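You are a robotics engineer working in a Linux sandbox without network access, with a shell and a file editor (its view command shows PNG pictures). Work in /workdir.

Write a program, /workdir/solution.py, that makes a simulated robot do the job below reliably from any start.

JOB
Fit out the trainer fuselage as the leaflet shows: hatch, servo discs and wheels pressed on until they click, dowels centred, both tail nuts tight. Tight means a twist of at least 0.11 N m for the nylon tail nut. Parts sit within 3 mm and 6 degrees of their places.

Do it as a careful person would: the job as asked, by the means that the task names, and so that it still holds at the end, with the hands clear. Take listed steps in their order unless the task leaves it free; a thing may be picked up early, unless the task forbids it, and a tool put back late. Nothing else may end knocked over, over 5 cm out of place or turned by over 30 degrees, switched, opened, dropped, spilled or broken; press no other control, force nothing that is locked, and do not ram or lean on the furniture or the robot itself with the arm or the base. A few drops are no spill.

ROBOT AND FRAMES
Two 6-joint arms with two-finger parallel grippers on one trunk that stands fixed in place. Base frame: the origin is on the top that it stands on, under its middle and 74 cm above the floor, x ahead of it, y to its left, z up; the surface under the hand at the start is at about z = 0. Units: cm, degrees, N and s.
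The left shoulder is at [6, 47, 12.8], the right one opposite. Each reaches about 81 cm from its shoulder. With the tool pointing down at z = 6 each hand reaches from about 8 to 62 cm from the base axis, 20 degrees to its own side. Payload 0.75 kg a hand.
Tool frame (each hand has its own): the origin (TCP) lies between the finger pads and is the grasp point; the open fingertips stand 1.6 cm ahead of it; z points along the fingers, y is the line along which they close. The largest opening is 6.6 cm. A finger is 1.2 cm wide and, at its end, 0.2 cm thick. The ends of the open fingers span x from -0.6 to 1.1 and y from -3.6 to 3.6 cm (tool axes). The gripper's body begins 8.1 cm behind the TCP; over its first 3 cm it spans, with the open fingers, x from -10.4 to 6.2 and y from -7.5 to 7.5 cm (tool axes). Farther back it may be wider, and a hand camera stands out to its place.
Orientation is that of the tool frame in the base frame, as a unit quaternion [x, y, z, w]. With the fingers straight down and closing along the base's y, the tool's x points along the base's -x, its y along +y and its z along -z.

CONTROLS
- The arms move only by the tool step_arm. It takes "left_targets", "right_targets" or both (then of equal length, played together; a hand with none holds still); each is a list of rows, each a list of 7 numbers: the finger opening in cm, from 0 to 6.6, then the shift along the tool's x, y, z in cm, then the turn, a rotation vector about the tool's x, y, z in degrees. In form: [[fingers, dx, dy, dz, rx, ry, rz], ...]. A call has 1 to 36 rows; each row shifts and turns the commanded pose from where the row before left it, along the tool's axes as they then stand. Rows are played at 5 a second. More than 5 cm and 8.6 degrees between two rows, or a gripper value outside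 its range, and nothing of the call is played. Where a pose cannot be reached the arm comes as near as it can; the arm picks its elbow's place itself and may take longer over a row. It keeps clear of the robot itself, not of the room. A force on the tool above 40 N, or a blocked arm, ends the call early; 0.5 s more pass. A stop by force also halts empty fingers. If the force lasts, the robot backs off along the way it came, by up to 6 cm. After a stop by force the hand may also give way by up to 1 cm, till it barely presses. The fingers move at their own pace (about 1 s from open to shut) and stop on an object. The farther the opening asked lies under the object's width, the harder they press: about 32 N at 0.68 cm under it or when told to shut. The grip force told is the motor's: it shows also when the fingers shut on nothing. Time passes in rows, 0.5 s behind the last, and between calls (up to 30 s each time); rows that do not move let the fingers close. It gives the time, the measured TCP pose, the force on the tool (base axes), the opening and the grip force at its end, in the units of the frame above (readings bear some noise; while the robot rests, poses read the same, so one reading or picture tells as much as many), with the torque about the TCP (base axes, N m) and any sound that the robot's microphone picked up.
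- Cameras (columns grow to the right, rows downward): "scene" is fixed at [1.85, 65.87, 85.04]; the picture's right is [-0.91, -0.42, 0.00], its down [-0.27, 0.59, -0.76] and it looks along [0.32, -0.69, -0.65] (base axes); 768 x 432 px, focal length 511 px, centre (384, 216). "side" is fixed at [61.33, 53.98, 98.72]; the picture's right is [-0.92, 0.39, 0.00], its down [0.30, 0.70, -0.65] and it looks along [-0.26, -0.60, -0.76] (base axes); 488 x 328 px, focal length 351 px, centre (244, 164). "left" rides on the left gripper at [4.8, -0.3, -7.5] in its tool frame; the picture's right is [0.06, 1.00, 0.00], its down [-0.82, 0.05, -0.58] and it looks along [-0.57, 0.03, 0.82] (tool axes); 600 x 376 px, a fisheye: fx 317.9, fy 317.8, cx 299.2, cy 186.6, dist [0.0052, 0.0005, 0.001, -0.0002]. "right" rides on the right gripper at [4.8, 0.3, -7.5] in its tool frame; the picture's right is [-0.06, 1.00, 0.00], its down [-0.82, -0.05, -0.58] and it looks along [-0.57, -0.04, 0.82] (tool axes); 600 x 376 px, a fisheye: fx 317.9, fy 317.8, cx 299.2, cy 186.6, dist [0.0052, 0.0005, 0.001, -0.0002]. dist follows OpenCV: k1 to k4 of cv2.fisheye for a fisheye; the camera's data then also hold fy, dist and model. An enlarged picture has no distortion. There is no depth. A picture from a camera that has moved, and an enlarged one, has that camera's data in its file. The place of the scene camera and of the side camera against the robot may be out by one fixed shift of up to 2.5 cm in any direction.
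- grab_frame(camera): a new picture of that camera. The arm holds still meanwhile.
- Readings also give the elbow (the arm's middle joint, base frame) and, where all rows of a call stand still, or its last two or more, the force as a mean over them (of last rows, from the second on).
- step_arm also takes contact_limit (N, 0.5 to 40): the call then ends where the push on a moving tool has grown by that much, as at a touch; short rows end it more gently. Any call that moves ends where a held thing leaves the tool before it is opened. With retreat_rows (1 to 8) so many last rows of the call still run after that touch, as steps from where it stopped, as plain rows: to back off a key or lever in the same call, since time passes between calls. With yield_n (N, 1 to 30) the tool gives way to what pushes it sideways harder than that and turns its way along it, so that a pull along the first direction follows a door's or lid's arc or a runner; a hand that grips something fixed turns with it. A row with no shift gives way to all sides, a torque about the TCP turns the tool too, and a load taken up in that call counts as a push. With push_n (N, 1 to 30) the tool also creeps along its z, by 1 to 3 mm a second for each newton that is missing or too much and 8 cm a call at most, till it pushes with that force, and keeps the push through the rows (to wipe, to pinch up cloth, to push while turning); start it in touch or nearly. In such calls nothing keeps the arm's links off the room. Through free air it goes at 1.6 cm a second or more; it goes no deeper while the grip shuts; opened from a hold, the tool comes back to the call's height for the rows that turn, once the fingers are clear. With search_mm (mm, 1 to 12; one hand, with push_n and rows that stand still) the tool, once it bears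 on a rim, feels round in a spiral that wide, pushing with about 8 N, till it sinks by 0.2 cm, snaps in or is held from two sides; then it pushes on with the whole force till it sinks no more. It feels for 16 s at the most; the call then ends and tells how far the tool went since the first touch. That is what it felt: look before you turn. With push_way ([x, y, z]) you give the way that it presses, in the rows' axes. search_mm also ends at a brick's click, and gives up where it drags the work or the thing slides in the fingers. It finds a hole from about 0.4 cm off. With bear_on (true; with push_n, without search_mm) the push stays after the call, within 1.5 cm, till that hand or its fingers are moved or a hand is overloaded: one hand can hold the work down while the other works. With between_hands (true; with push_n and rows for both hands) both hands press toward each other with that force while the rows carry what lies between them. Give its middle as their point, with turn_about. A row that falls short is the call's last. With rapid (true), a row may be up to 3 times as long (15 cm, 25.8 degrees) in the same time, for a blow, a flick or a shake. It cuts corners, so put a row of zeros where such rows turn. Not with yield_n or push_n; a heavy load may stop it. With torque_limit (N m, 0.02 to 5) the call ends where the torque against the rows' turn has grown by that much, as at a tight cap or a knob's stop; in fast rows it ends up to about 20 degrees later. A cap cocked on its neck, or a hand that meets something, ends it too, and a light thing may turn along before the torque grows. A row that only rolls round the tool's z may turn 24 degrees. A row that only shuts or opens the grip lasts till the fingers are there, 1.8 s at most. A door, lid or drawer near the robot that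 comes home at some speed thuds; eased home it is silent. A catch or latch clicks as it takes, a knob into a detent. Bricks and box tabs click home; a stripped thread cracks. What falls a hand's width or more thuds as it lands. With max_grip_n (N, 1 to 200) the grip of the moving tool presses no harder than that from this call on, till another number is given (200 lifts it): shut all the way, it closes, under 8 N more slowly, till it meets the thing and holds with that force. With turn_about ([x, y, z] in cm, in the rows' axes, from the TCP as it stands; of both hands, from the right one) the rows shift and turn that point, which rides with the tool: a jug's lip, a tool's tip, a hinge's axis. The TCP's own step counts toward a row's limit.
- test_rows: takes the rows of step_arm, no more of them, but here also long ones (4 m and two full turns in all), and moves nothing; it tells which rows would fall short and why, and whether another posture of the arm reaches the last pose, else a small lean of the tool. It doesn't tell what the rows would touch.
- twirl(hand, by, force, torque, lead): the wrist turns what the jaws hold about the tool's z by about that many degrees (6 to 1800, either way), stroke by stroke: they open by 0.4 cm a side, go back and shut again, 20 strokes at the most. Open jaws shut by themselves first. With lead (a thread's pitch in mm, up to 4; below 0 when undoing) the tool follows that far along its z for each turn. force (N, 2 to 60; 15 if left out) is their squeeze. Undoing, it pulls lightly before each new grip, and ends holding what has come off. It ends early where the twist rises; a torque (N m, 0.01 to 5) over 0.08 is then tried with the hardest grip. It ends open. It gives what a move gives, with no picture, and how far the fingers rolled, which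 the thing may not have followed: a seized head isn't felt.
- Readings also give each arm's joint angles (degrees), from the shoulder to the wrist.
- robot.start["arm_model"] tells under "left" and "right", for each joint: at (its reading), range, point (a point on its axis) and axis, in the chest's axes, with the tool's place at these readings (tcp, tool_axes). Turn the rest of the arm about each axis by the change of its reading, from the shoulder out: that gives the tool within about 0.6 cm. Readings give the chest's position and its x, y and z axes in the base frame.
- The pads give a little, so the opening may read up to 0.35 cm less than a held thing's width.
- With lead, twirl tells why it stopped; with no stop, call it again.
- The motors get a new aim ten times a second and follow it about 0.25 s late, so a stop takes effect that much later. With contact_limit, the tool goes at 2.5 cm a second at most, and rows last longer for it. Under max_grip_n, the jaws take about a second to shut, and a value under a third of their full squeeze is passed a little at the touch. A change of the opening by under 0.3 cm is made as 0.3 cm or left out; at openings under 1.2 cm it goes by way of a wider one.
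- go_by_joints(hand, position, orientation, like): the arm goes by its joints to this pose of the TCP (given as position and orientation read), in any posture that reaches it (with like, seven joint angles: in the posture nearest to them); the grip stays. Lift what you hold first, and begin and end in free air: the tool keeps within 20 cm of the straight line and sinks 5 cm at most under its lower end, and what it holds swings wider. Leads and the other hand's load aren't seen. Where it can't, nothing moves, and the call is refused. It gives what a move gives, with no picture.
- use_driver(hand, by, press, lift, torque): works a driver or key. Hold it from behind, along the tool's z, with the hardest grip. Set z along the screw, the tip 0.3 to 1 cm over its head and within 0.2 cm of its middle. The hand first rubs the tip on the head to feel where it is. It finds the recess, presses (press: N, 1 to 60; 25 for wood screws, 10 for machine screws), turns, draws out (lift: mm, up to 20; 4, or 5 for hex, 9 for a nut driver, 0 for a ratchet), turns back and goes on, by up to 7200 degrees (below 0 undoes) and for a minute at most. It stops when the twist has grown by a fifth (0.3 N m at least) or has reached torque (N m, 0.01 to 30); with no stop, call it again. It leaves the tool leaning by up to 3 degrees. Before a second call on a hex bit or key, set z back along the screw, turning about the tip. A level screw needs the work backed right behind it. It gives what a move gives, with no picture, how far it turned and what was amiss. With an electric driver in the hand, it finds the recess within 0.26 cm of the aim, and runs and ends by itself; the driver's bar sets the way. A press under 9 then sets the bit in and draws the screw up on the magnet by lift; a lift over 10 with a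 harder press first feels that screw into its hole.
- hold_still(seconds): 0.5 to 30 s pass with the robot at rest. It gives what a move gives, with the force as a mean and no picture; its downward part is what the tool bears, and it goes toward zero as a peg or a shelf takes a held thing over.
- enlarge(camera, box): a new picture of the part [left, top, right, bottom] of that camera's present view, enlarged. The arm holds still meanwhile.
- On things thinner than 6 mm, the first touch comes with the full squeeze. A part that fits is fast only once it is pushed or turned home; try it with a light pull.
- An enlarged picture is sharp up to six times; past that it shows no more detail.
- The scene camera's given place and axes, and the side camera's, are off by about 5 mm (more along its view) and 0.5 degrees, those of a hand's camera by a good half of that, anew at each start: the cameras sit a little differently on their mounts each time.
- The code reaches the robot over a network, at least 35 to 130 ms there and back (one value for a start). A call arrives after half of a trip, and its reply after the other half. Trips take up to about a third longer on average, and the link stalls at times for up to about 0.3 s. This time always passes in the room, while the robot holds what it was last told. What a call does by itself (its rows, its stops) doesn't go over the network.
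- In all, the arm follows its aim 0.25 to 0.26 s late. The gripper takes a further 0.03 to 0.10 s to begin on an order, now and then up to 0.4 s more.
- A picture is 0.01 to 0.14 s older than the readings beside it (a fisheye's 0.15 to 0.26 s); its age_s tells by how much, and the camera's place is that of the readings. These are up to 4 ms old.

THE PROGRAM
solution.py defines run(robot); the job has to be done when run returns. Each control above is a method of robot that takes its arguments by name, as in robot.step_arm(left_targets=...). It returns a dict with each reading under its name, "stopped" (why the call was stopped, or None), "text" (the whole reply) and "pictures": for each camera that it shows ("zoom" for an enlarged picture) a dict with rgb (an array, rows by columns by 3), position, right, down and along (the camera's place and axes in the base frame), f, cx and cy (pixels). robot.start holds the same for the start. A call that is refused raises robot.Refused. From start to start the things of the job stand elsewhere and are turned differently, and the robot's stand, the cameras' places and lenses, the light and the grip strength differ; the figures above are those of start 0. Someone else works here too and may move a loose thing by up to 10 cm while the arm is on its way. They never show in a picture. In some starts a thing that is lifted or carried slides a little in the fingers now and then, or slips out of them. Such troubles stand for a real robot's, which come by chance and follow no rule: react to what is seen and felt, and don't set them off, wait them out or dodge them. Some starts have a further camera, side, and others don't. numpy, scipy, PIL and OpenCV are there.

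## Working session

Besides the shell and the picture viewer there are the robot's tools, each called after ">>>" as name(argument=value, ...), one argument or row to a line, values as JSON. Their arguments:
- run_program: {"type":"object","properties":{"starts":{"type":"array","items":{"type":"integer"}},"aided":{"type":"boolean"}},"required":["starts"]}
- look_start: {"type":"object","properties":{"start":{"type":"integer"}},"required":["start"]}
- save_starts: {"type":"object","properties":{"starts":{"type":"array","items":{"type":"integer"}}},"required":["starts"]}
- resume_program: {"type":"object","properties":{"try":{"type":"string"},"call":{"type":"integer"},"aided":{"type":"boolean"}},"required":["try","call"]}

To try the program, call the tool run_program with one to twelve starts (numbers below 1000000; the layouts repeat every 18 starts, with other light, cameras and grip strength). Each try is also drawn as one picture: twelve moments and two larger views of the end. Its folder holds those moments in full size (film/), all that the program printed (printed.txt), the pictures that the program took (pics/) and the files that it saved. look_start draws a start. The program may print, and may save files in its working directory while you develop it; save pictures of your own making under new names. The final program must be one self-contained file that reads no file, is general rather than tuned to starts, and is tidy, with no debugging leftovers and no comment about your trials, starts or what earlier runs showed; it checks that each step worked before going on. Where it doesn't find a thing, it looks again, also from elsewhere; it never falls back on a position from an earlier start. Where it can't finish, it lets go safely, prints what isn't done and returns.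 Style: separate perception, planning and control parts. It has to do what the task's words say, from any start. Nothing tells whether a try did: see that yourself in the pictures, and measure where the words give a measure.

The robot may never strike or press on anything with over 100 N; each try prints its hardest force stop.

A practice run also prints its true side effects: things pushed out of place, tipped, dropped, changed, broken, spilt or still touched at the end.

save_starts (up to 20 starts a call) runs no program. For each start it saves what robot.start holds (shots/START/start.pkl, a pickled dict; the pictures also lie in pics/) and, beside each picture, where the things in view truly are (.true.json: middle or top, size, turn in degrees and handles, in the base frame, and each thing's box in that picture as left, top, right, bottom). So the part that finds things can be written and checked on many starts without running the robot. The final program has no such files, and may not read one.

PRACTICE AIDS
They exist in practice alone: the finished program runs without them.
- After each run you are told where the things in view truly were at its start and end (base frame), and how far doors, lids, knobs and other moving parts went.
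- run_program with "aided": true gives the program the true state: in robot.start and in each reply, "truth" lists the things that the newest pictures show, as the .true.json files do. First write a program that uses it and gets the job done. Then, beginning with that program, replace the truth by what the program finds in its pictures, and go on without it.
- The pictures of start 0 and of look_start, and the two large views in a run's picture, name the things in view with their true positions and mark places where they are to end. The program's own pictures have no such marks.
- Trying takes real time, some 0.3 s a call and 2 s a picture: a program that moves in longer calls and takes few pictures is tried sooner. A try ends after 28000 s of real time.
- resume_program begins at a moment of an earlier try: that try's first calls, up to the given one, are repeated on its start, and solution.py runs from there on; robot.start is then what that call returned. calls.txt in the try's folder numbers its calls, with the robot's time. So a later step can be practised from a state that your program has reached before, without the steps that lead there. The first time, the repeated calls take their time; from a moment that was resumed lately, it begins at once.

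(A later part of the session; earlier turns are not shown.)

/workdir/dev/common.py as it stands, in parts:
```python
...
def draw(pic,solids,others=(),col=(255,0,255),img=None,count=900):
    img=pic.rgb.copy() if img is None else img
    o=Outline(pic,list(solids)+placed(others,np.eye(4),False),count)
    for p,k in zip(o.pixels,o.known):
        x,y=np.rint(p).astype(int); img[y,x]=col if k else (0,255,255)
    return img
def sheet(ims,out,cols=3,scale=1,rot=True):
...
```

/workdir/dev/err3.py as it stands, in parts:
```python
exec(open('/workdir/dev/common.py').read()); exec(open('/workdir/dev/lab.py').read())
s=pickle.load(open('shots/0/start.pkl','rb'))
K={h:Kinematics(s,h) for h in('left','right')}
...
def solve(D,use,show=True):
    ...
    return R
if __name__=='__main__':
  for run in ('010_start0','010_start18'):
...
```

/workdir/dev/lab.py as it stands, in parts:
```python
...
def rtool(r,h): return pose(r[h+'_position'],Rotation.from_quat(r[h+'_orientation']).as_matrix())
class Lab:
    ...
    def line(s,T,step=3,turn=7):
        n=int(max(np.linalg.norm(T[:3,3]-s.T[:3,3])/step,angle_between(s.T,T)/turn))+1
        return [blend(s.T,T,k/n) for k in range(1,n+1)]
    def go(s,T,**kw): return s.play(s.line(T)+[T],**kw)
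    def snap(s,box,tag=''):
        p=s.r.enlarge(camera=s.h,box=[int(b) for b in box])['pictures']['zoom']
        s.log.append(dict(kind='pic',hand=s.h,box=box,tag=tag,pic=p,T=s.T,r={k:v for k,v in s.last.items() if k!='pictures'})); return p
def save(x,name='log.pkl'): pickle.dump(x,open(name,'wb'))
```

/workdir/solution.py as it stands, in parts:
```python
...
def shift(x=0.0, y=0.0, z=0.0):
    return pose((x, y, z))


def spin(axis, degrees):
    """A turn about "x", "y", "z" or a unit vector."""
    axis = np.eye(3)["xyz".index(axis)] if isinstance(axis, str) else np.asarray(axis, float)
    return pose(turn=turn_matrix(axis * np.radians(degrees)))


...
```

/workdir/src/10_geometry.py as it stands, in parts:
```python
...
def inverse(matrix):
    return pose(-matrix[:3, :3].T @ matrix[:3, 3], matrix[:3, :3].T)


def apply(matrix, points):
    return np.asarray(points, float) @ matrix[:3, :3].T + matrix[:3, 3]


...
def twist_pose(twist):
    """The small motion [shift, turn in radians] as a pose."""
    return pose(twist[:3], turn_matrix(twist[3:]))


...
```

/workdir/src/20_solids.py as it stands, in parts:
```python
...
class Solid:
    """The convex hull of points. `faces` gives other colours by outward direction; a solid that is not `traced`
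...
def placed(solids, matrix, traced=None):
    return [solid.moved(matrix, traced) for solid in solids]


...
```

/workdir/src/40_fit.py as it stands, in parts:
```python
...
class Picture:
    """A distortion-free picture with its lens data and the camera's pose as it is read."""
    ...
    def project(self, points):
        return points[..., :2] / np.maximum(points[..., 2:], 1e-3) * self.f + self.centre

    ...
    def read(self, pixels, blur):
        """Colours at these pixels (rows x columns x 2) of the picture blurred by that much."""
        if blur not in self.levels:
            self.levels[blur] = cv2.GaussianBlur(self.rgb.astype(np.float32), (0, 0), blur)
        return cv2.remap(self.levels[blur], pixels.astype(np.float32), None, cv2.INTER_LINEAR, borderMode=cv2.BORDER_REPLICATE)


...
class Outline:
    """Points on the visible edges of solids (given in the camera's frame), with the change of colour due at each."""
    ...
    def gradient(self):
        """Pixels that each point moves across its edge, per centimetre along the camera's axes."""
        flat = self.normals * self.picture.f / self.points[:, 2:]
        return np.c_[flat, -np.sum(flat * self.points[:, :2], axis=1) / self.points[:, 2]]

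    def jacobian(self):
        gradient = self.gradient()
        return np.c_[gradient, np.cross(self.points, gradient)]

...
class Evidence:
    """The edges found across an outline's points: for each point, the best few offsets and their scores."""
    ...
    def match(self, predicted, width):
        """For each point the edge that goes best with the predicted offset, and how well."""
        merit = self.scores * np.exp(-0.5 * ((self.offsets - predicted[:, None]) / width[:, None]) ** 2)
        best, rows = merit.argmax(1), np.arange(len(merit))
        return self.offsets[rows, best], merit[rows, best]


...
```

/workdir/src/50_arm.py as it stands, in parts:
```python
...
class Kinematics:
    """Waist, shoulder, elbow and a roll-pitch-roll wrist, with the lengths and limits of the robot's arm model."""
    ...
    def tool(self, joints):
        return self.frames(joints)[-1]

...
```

View /workdir/v/a.png

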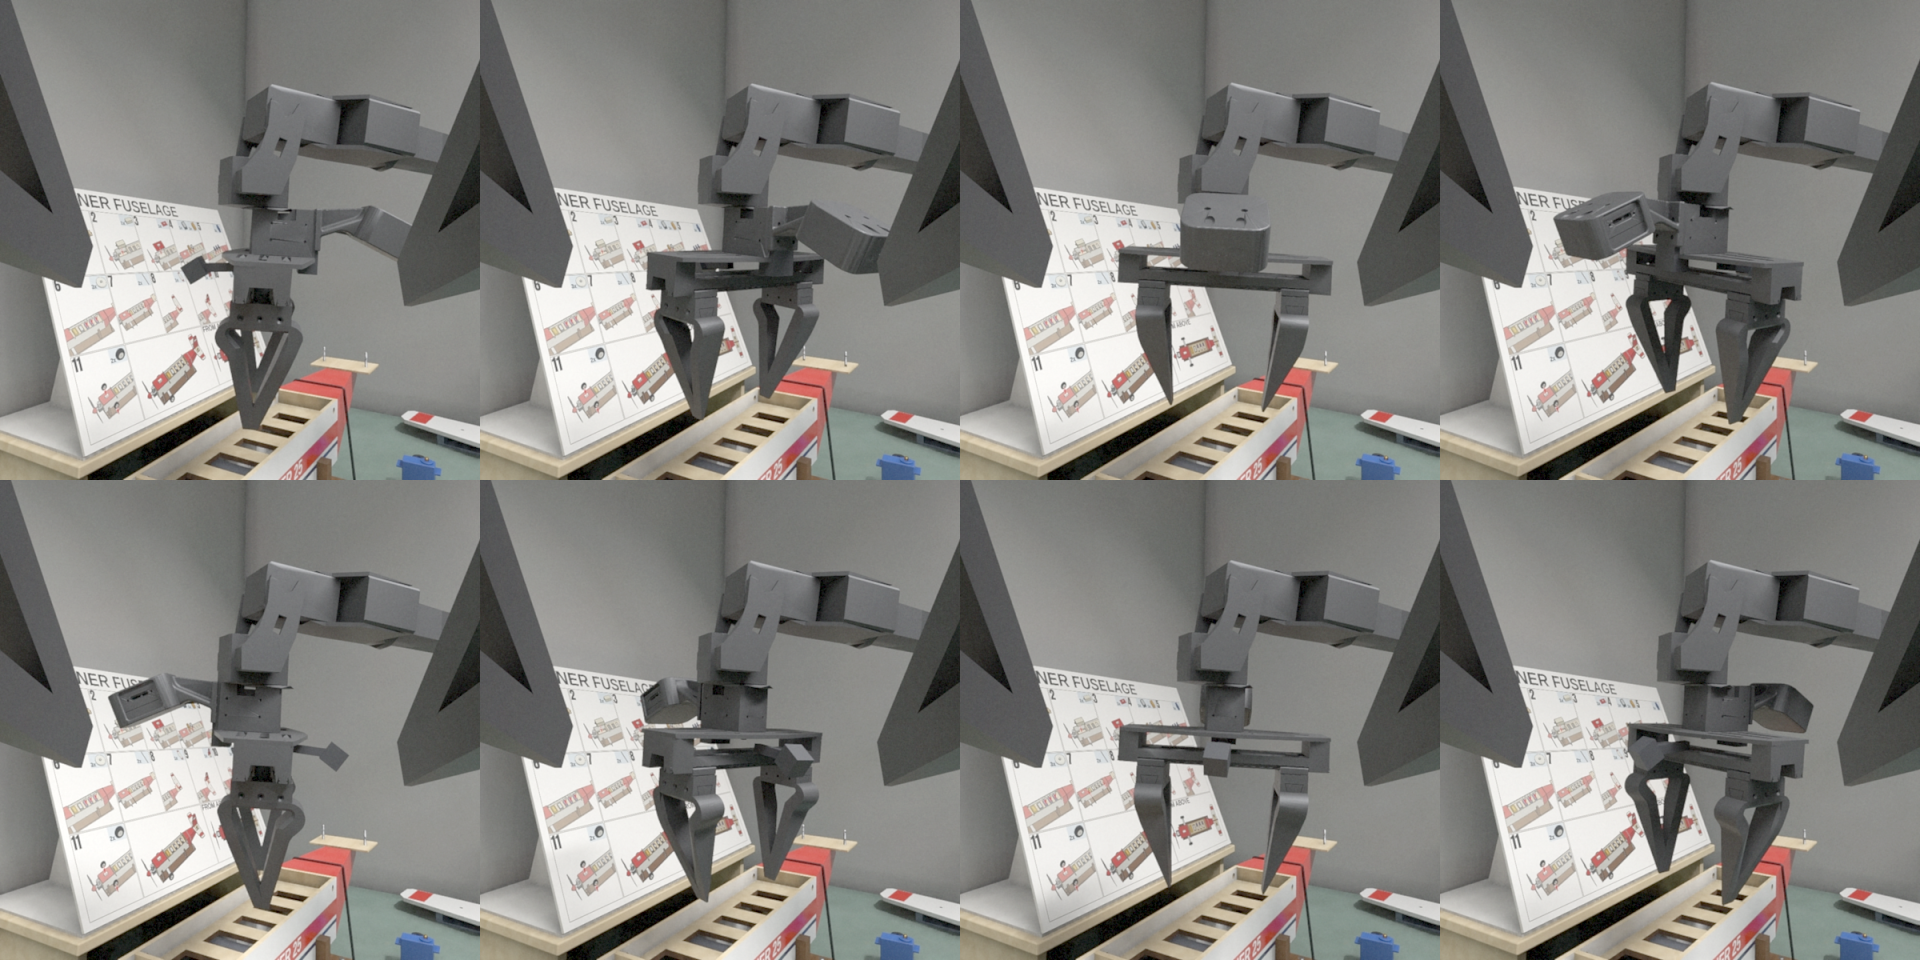

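```bash
cd /workdir && cat > dev/grip.py <<'E'
exec(open('/workdir/dev/common.py').read()); exec(open('/workdir/dev/lab.py').read())
s=pickle.load(open('shots/0/start.pkl','rb'))
K={h:Kinematics(s,h) for h in('left','right')}
OFF={'right':[.97,.13,-.3,-3.09,-1.0,2.13],'left':[-.18,-.1,-.2,.05,-2.12,.55]}
MNT={'right':[-.14,-.39,.15,.06,.27,.04],'left':[-.02,0,.4,.02,.18,0]}
def true_tool(r,h):
    T=rtool(r,h); q=K[h].solve(T); return K[h].tool(q+OFF[h])@inverse(K[h].tool(q))@T
def mount(h): return twist_pose(np.r_[MNT[h][:3],np.radians(MNT[h][3:])])@inverse(rtool(s,h))@Picture(s['pictures'][h]).camera
L=pickle.load(open('runs/011_start0/log.pkl','rb'))
def view(l):
    p=Picture(l['pic']); return p,inverse(true_tool(l['r'],'left')@mount('left'))@true_tool(l['other'],'right')
def rect(l,axis,c,u0,u1,z0,z1,res):
    p,T=view(l); u,z=np.meshgrid(np.arange(u0,u1,1/res),np.arange(z0,z1,1/res))
    P=np.stack([u,c+0*u,z] if axis=='x' else [c+0*u,u,z],-1)
    im=cv2.remap((255*(p.rgb/255.)**.55).astype(np.uint8),p.project(apply(T,P)).astype(np.float32),None,cv2.INTER_CUBIC)
    ov=im.copy()
    for a in range(int(u0),int(u1)+1): cv2.line(ov,(int((a-u0)*res),0),(int((a-u0)*res),9999),(0,255,255) if a%5 else (255,0,0),1); cv2.putText(im,str(a),(int((a-u0)*res),12),0,.4,(255,255,0))
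    for a in range(int(z0),int(z1)+1): cv2.line(ov,(0,int((a-z0)*res)),(9999,int((a-z0)*res)),(0,255,255) if a%5 else (255,0,0),1); cv2.putText(im,str(a),(0,int((a-z0)*res)),0,.4,(255,255,0))
    return cv2.addWeighted(im,.75,ov,.25,0)
if __name__=='__main__':
    G=[l for l in L if l['tag']=='grip']; Z=[l for l in L if l['tag']=='tips']
    print([inverse(view(l)[1])[:3,3] for l in G[:8]])
    sheet([rect(G[4],'x',0,-12,8,-24,3,32),rect(G[6],'y',0,-10,10,-24,3,32),rect(G[2],'y',-8,-10,10,-24,3,32),
           rect(Z[4],'x',4*np.sign(inverse(view(G[4])[1])[1,3]),-4,4,-7,3,80),rect(Z[6],'y',0,-1,7,-7,3,80),rect(Z[9],'y',0,-4,4,-7,3,80)],'v/a.png',3,rot=False)
E
python dev/grip.py
```

```text
[array([ -0.45, -34.5 , -12.  ]), array([-24.42, -24.39, -12.11]), array([-34.46,   0.08, -12.03]), array([-24.43,  24.28, -12.14]), array([  0.  ,  34.4 , -12.12]), array([ 24.3 ,  24.32, -11.96]), array([ 34.41,  -0.07, -12.09]), array([ 24.31, -24.36, -12.26])]
```

View /workdir/v/a.png

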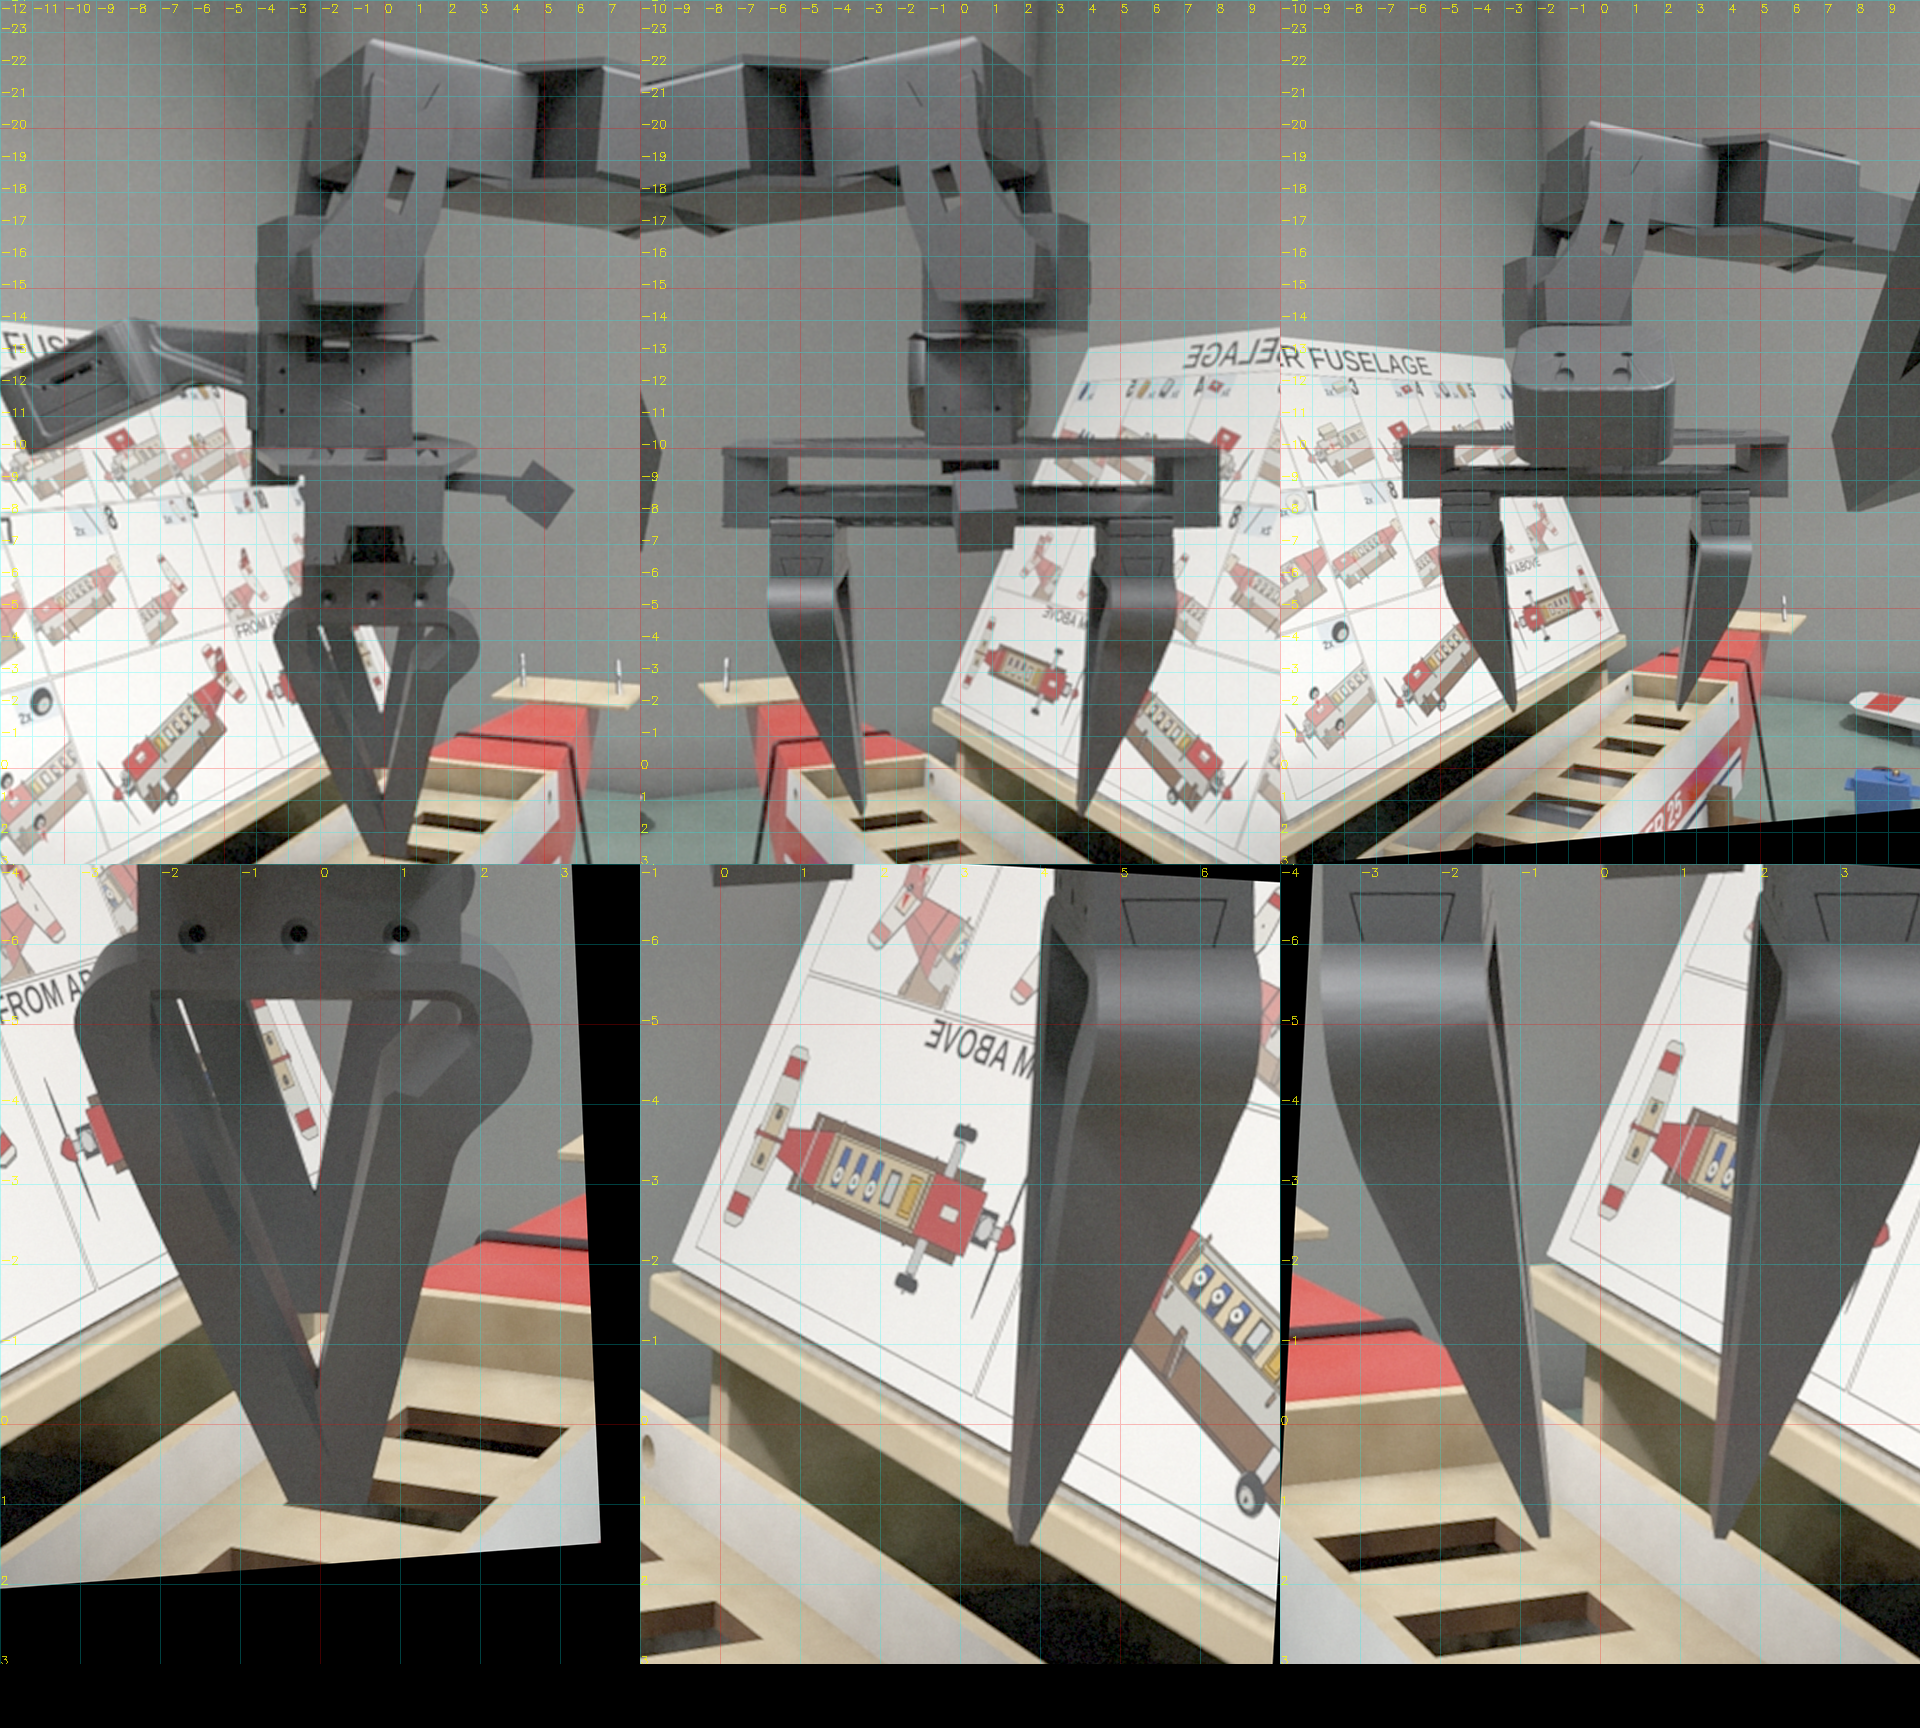

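```bash
cd /workdir && cat > dev/fing.py <<'E'
exec(open('/workdir/dev/grip.py').read().split("if __name__")[0])
def fingers(p,w):
    S=[]
    for s in(1,-1):
        pts=[(p.a0,p.i0,1.6),(p.a1,p.i0,1.6),(p.a0,p.o0,1.6),(p.a1,p.o0,1.6),(p.b0,p.i1,-3.2),(p.b1,p.i2,-3.2),(p.b2,p.o1,-3.2),(p.b3,p.o2,-3.2)]
        S.append(Solid([(x,s*(y+w/2),z) for x,y,z in pts],'black'))
        b=[(x,y,z) for x,y,z in pts[4:]]+[(p.c0,p.i3,-5),(p.c0,2.7,-5),(p.c1,p.i4,p.z1),(p.c1,p.o3,p.z1),(p.c2,p.i4,-5.2),(p.c2,2.7,-5.2),(-2,.45,-8),(2,.45,-8),(-2,2.7,-8),(2,2.7,-8)]
        S.append(Solid([(x,s*(y+w/2),z) for x,y,z in b],'black'))
    return S
P=NS(a0=-.05,a1=.95,i0=0,o0=.2,b0=-2.1,b1=1.9,b2=-2.1,b3=1.9,i1=.28,i2=.28,o1=2.3,o2=2.3,c0=-2.7,i3=.4,c1=2.8,i4=.8,z1=-4.2,o3=2.6,c2=2.95)
V=[]
for l in pickle.load(open('runs/008_start0/log.pkl','rb')):
    if l['kind']=='pic' and l['tag']=='finger' and l['box']: V.append((Picture(l['pic']),inverse(mount(l['hand'])),l['r'][l['hand']+'_gripper_width'],int(l['hand']=='left'),0 if l['box'][0] else 1))
names=list(P); n=len(names); poses=[v[1] for v in V]; X=np.zeros(n+12); P0=dict(P)
for width in[8,6,5,4,3,2,1.5,1,1]:
    A=[];E=[];W=[]
    for pic,T0,w,k,wide in V:
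        T=twist_pose(X[n+6*k:n+6*k+6])@T0; sol=fingers(P,w); base=[s.points for s in sol]; off=np.r_[0,np.cumsum([len(b) for b in base])]; B=np.vstack(base)
        D=np.array([(np.vstack([s.points for s in fingers(NS({**P,m:P[m]+1e-4}),w)])-B)/1e-4 for m in names])
        o=Outline(pic,placed(sol,T),600)
        d=D[:,off[o.source[:,0]]+o.source[:,1]]*(1-o.share)[:,None]+D[:,off[o.source[:,0]]+o.source[:,2]]*o.share[:,None]
        J=np.zeros((len(o.points),n+12)); J[:,:n]=np.einsum('nij,ij->in',d,o.gradient()@T[:3,:3]); J[:,n+6*k:n+6*k+6]=o.jacobian()
        A.append(J); E.append(Evidence(o,int(3*width+3),1)); W.append(o.weight*o.known*(.3 if wide else 1))
    sg=np.r_[[.2]*n,[.04]*3,[.002]*3,[.04]*3,[.002]*3]; x=np.zeros(n+12)
    for it in range(5):
        H=np.diag(1/sg**2); g=-X/sg**2; q=[]
        for a,e,w0 in zip(A,E,W):
            offs,mer=e.match(a@x,np.full(len(a),width)); w=w0*mer/(width**2+1)/20; H+=a.T@(a*w[:,None]); g+=a.T@(w*offs); q.append(mer@w0/w0.sum())
        x=np.linalg.solve(H,g)
    X+=x
    for m,d in zip(names,X): P[m]=P0[m]+d
print(np.array(q)); print({m:round(float(v),3) for m,v in P.items()},X[n:].round(3))
sheet([draw(pic,placed(fingers(P,w),twist_pose(X[n+6*k:n+6*k+6])@T)) for pic,T,w,k,_ in [V[i] for i in(0,1,7,11,13,16,19,21)]],'v/a.png',4,.8,rot=False)
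E
python dev/fing.py
```

```text
[0.66 0.95 0.65 0.95 0.6  0.94 0.49 0.93 0.36 0.89 0.09 0.1  0.65 0.92 0.64 0.95 0.59 0.96 0.51 0.91 0.39 0.87 0.19 0.29]
{'a0': -0.138, 'a1': 0.869, 'i0': -0.016, 'o0': 0.149, 'b0': -1.931, 'b1': 1.728, 'b2': -2.1, 'b3': 1.779, 'i1': 0.489, 'i2': 0.281, 'o1': 2.3, 'o2': 2.364, 'c0': -2.574, 'i3': 0.666, 'c1': 2.619, 'i4': 0.8, 'z1': -4.447, 'o3': 2.63, 'c2': 2.8} [-0.   -0.03  0.03 -0.    0.   -0.    0.04  0.01  0.03  0.   -0.   -0.  ]
```

View /workdir/v/a.png

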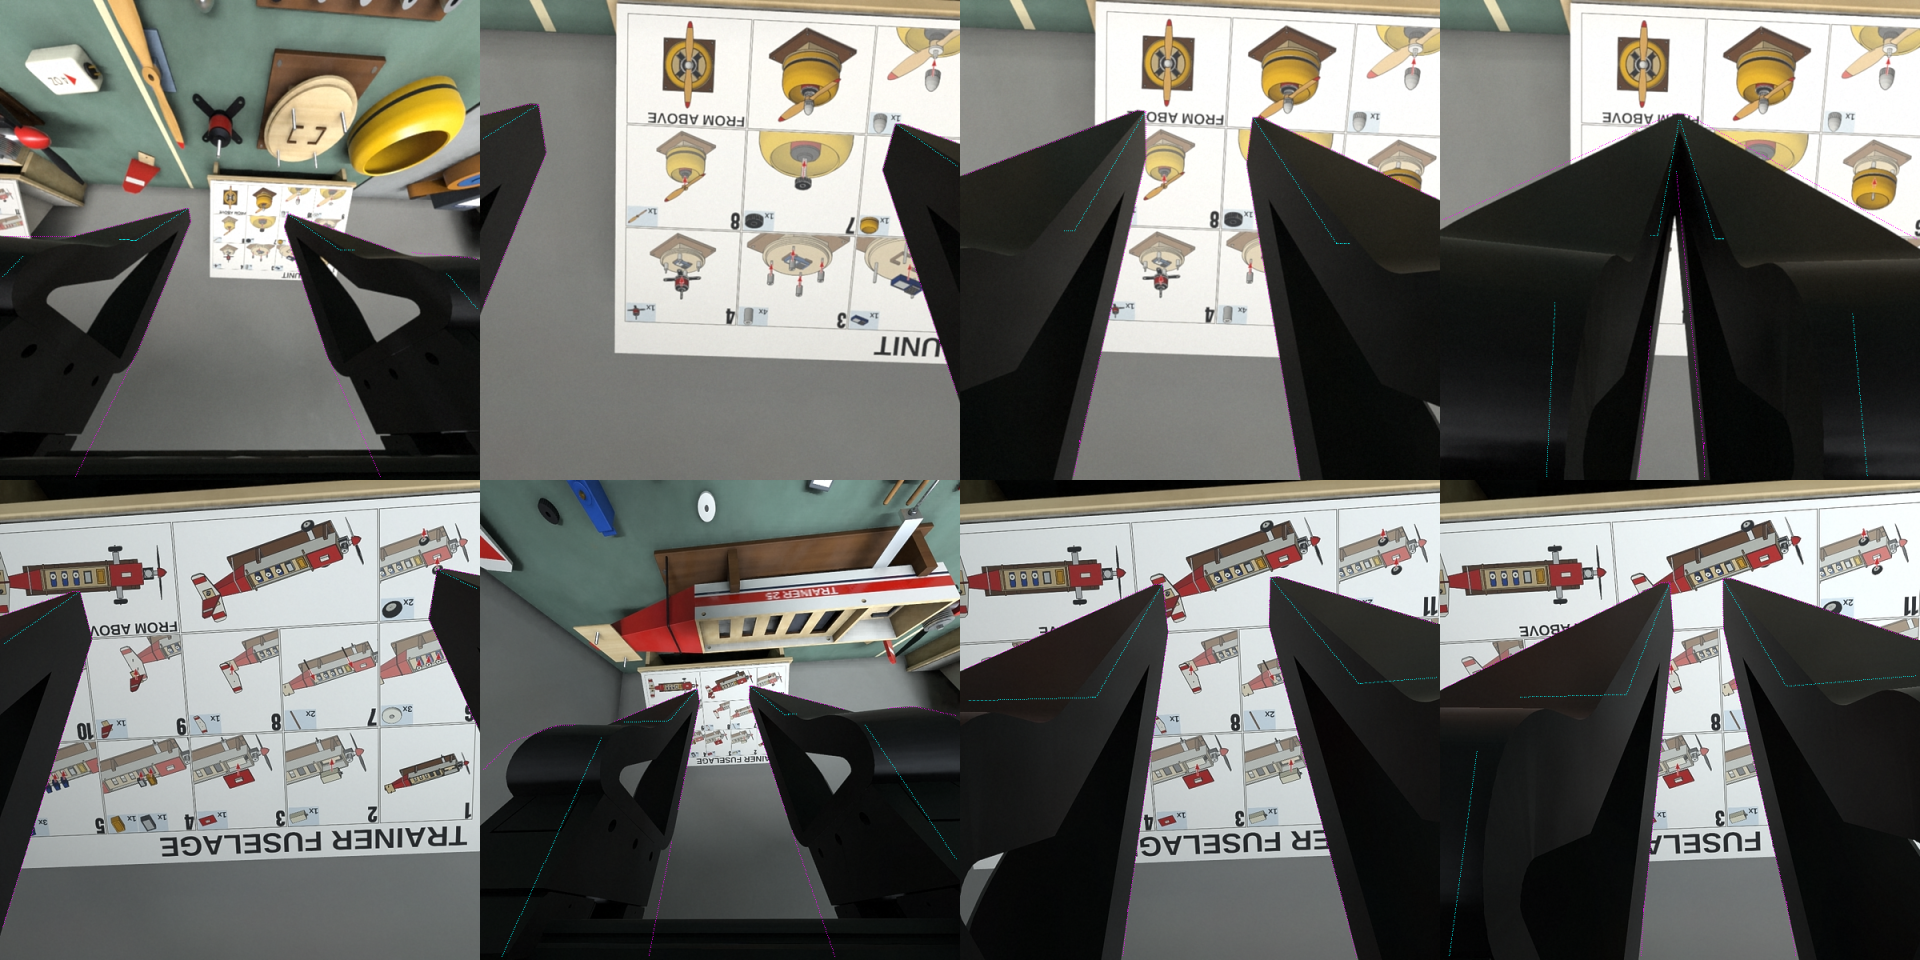

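```bash
cd /workdir && cat > body.py <<'E'
def run(robot):
    log=[]
    a=Lab(robot,'right',log); b=Lab(robot,'left',log)
    def at(h,x,y,z,t=0):
        az=np.degrees(np.arctan2(y-h.K.shoulder[1],x-h.K.shoulder[0])); return shift(x,y,z)@spin('z',az)@spin('y',180-t)
    b.go(at(b,32,30,30))
    for box_ in ([60,0,540,20],[150,0,450,10],[0,0,600,10],[100,0,500,200]):
        try: p=b.snap(box_,'test'); print(box_,p['rgb'].shape,p['f'],p['cx'],p['cy'],p['along'])
        except Exception as e: print(box_,e)
    try: p=b.snap([150,-100,450,200],'test'); print(p['rgb'].shape,p['f'],p['cx'],p['cy'],p['along'])
    except Exception as e: print(e)
    save(log)
E
cat src/10* src/20* src/30* src/40* src/50* dev/lab.py body.py > solution.py
```

```text
(no output)
```

>>> run_program(
  starts=[3],
)

```text
start 3: the program ran to its end; ended at 3 s after 6 calls; force stops 0; side effects: none; picture: runs/012_start3/film.png
truly, at the start (base frame, cm): fuel tank middle [21.5, 33.7, 1.9], turned -82.0 degrees; receiver pack middle [22.4, -8.5, 1.4], turned -89.0 degrees; radio receiver middle [29.1, -11.8, 0.9], turned -85.0 degrees; tray servo middle [15.3, -11.1, 2.1], turned -92.0 degrees; tray servo middle [19.1, -23.2, 2.1], turned -103.0 degrees; tray servo middle [21.7, -18.5, 2.1], turned -90.0 degrees; wing dowel middle [22.6, 2.3, 1.9], turned -86.0 degrees; wing dowel middle [22.9, -0.9, 1.9], turned -86.0 degrees; tailplane middle [46.7, -48.3, 2.1], turned -86.0 degrees; tail fin middle [38.2, 37.1, 5.6], turned -56.0 degrees; tank hatch middle [27.6, 16.2, 1.1], turned -91.0 degrees; servo disc middle [21.9, -13.0, 0.5], turned -96.0 degrees; servo disc middle [28.9, -17.7, 0.5], turned -86.0 degrees; servo disc middle [28.6, -29.7, 0.5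], turned -107.0 degrees; nylon tail nut middle [8.7, -23.3, 0.6], turned -93.0 degrees; nylon tail nut middle [14.5, -37.9, 0.6], turned -118.0 degrees
truly, at the end (base frame, cm): fuel tank middle [21.5, 33.7, 1.9], turned -82.0 degrees; receiver pack middle [22.4, -8.5, 1.4], turned -89.0 degrees; radio receiver middle [29.1, -11.8, 0.9], turned -85.0 degrees; tray servo middle [15.3, -11.1, 2.1], turned -92.0 degrees; tray servo middle [19.1, -23.2, 2.1], turned -103.0 degrees; tray servo middle [21.7, -18.5, 2.1], turned -90.0 degrees; wing dowel middle [22.6, 2.3, 1.9], turned -86.0 degrees; wing dowel middle [22.9, -0.9, 1.9], turned -86.0 degrees; tailplane middle [46.7, -48.3, 2.1], turned -86.0 degrees; tail fin middle [38.2, 37.1, 5.6], turned -56.0 degrees; tank hatch middle [27.6, 16.2, 1.1], turned -91.0 degrees; servo disc middle [21.9, -13.0, 0.5], turned -96.0 degrees; servo disc middle [28.9, -17.7, 0.5], turned -86.0 degrees; servo disc middle [28.6, -29.7, 0.5], turned -107.0 degrees; nylon tail nut middle [8.7, -23.3, 0.6], turned -93.0 degrees; nylon tail nut middle [14.5, -37.9, 0.6], turned -118.0 degrees
[60, 0, 540, 20] (600, 600, 3) 271.2 298.2 495.0 [ 0.5  -0.29 -0.82]
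[150, 0, 450, 10] (600, 600, 3) 513.4 298.0 645.8 [ 0.5  -0.29 -0.82]
[0, 0, 600, 10] (600, 600, 3) 178.9 298.1 383.4 [ 0.5  -0.29 -0.82]
[100, 0, 500, 200] (600, 600, 3) 355.6 298.1 431.4 [ 0.5  -0.29 -0.82]
-100 is not a number from 0 to 376
```

```bash
cd /workdir && cat > /tmp/t.py <<'E'
exec(open('/workdir/dev/common.py').read())
L=pickle.load(open('runs/012_start3/log.pkl','rb'))
sheet([l['pic']['rgb'] for l in L],'v/a.png',3,.8,rot=False)
E
python /tmp/t.py
```

```text
(no output)
```

View /workdir/v/a.png

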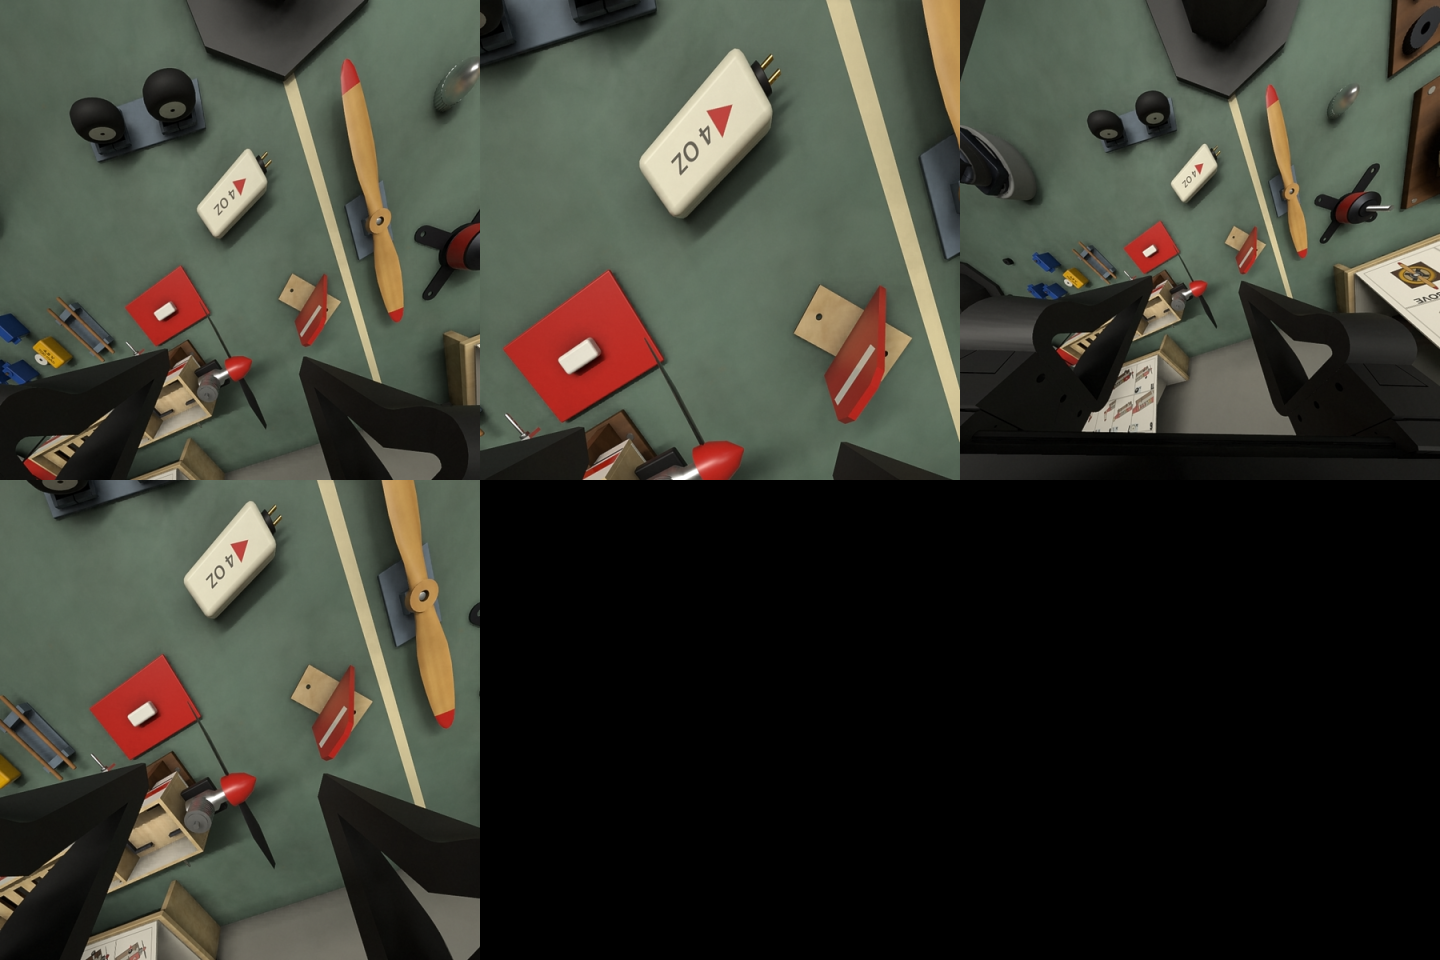

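```bash
cd /workdir && cat > body.py <<'E'
def run(robot):
    log=[]
    a=Lab(robot,'right',log); b=Lab(robot,'left',log)
    def at(h,x,y,z,t=0,s=0):
        az=np.degrees(np.arctan2(y-h.K.shoulder[1],x-h.K.shoulder[0])); return shift(x,y,z)@spin('z',az)@spin('y',180-t)@spin('z',s)
    for h,views in ((b,[(30,32,29,0,0),(45,27,29,12,0),(38,10,29,15,0),(26,8,29,0,0),(30,35,29,0,0)]),(a,[(25,-20,29,0,0),(39,-18,29,10,0),(41,-44,29,8,0),(27,-48,29,0,0)])):
        for v in views:
            h.go(at(h,*v))
            if v[1]!=35: h.snap([95,0,505,10],'survey')
    save(log)
E
cat src/10* src/20* src/30* src/40* src/50* dev/lab.py body.py > solution.py
```

```text
(no output)
```

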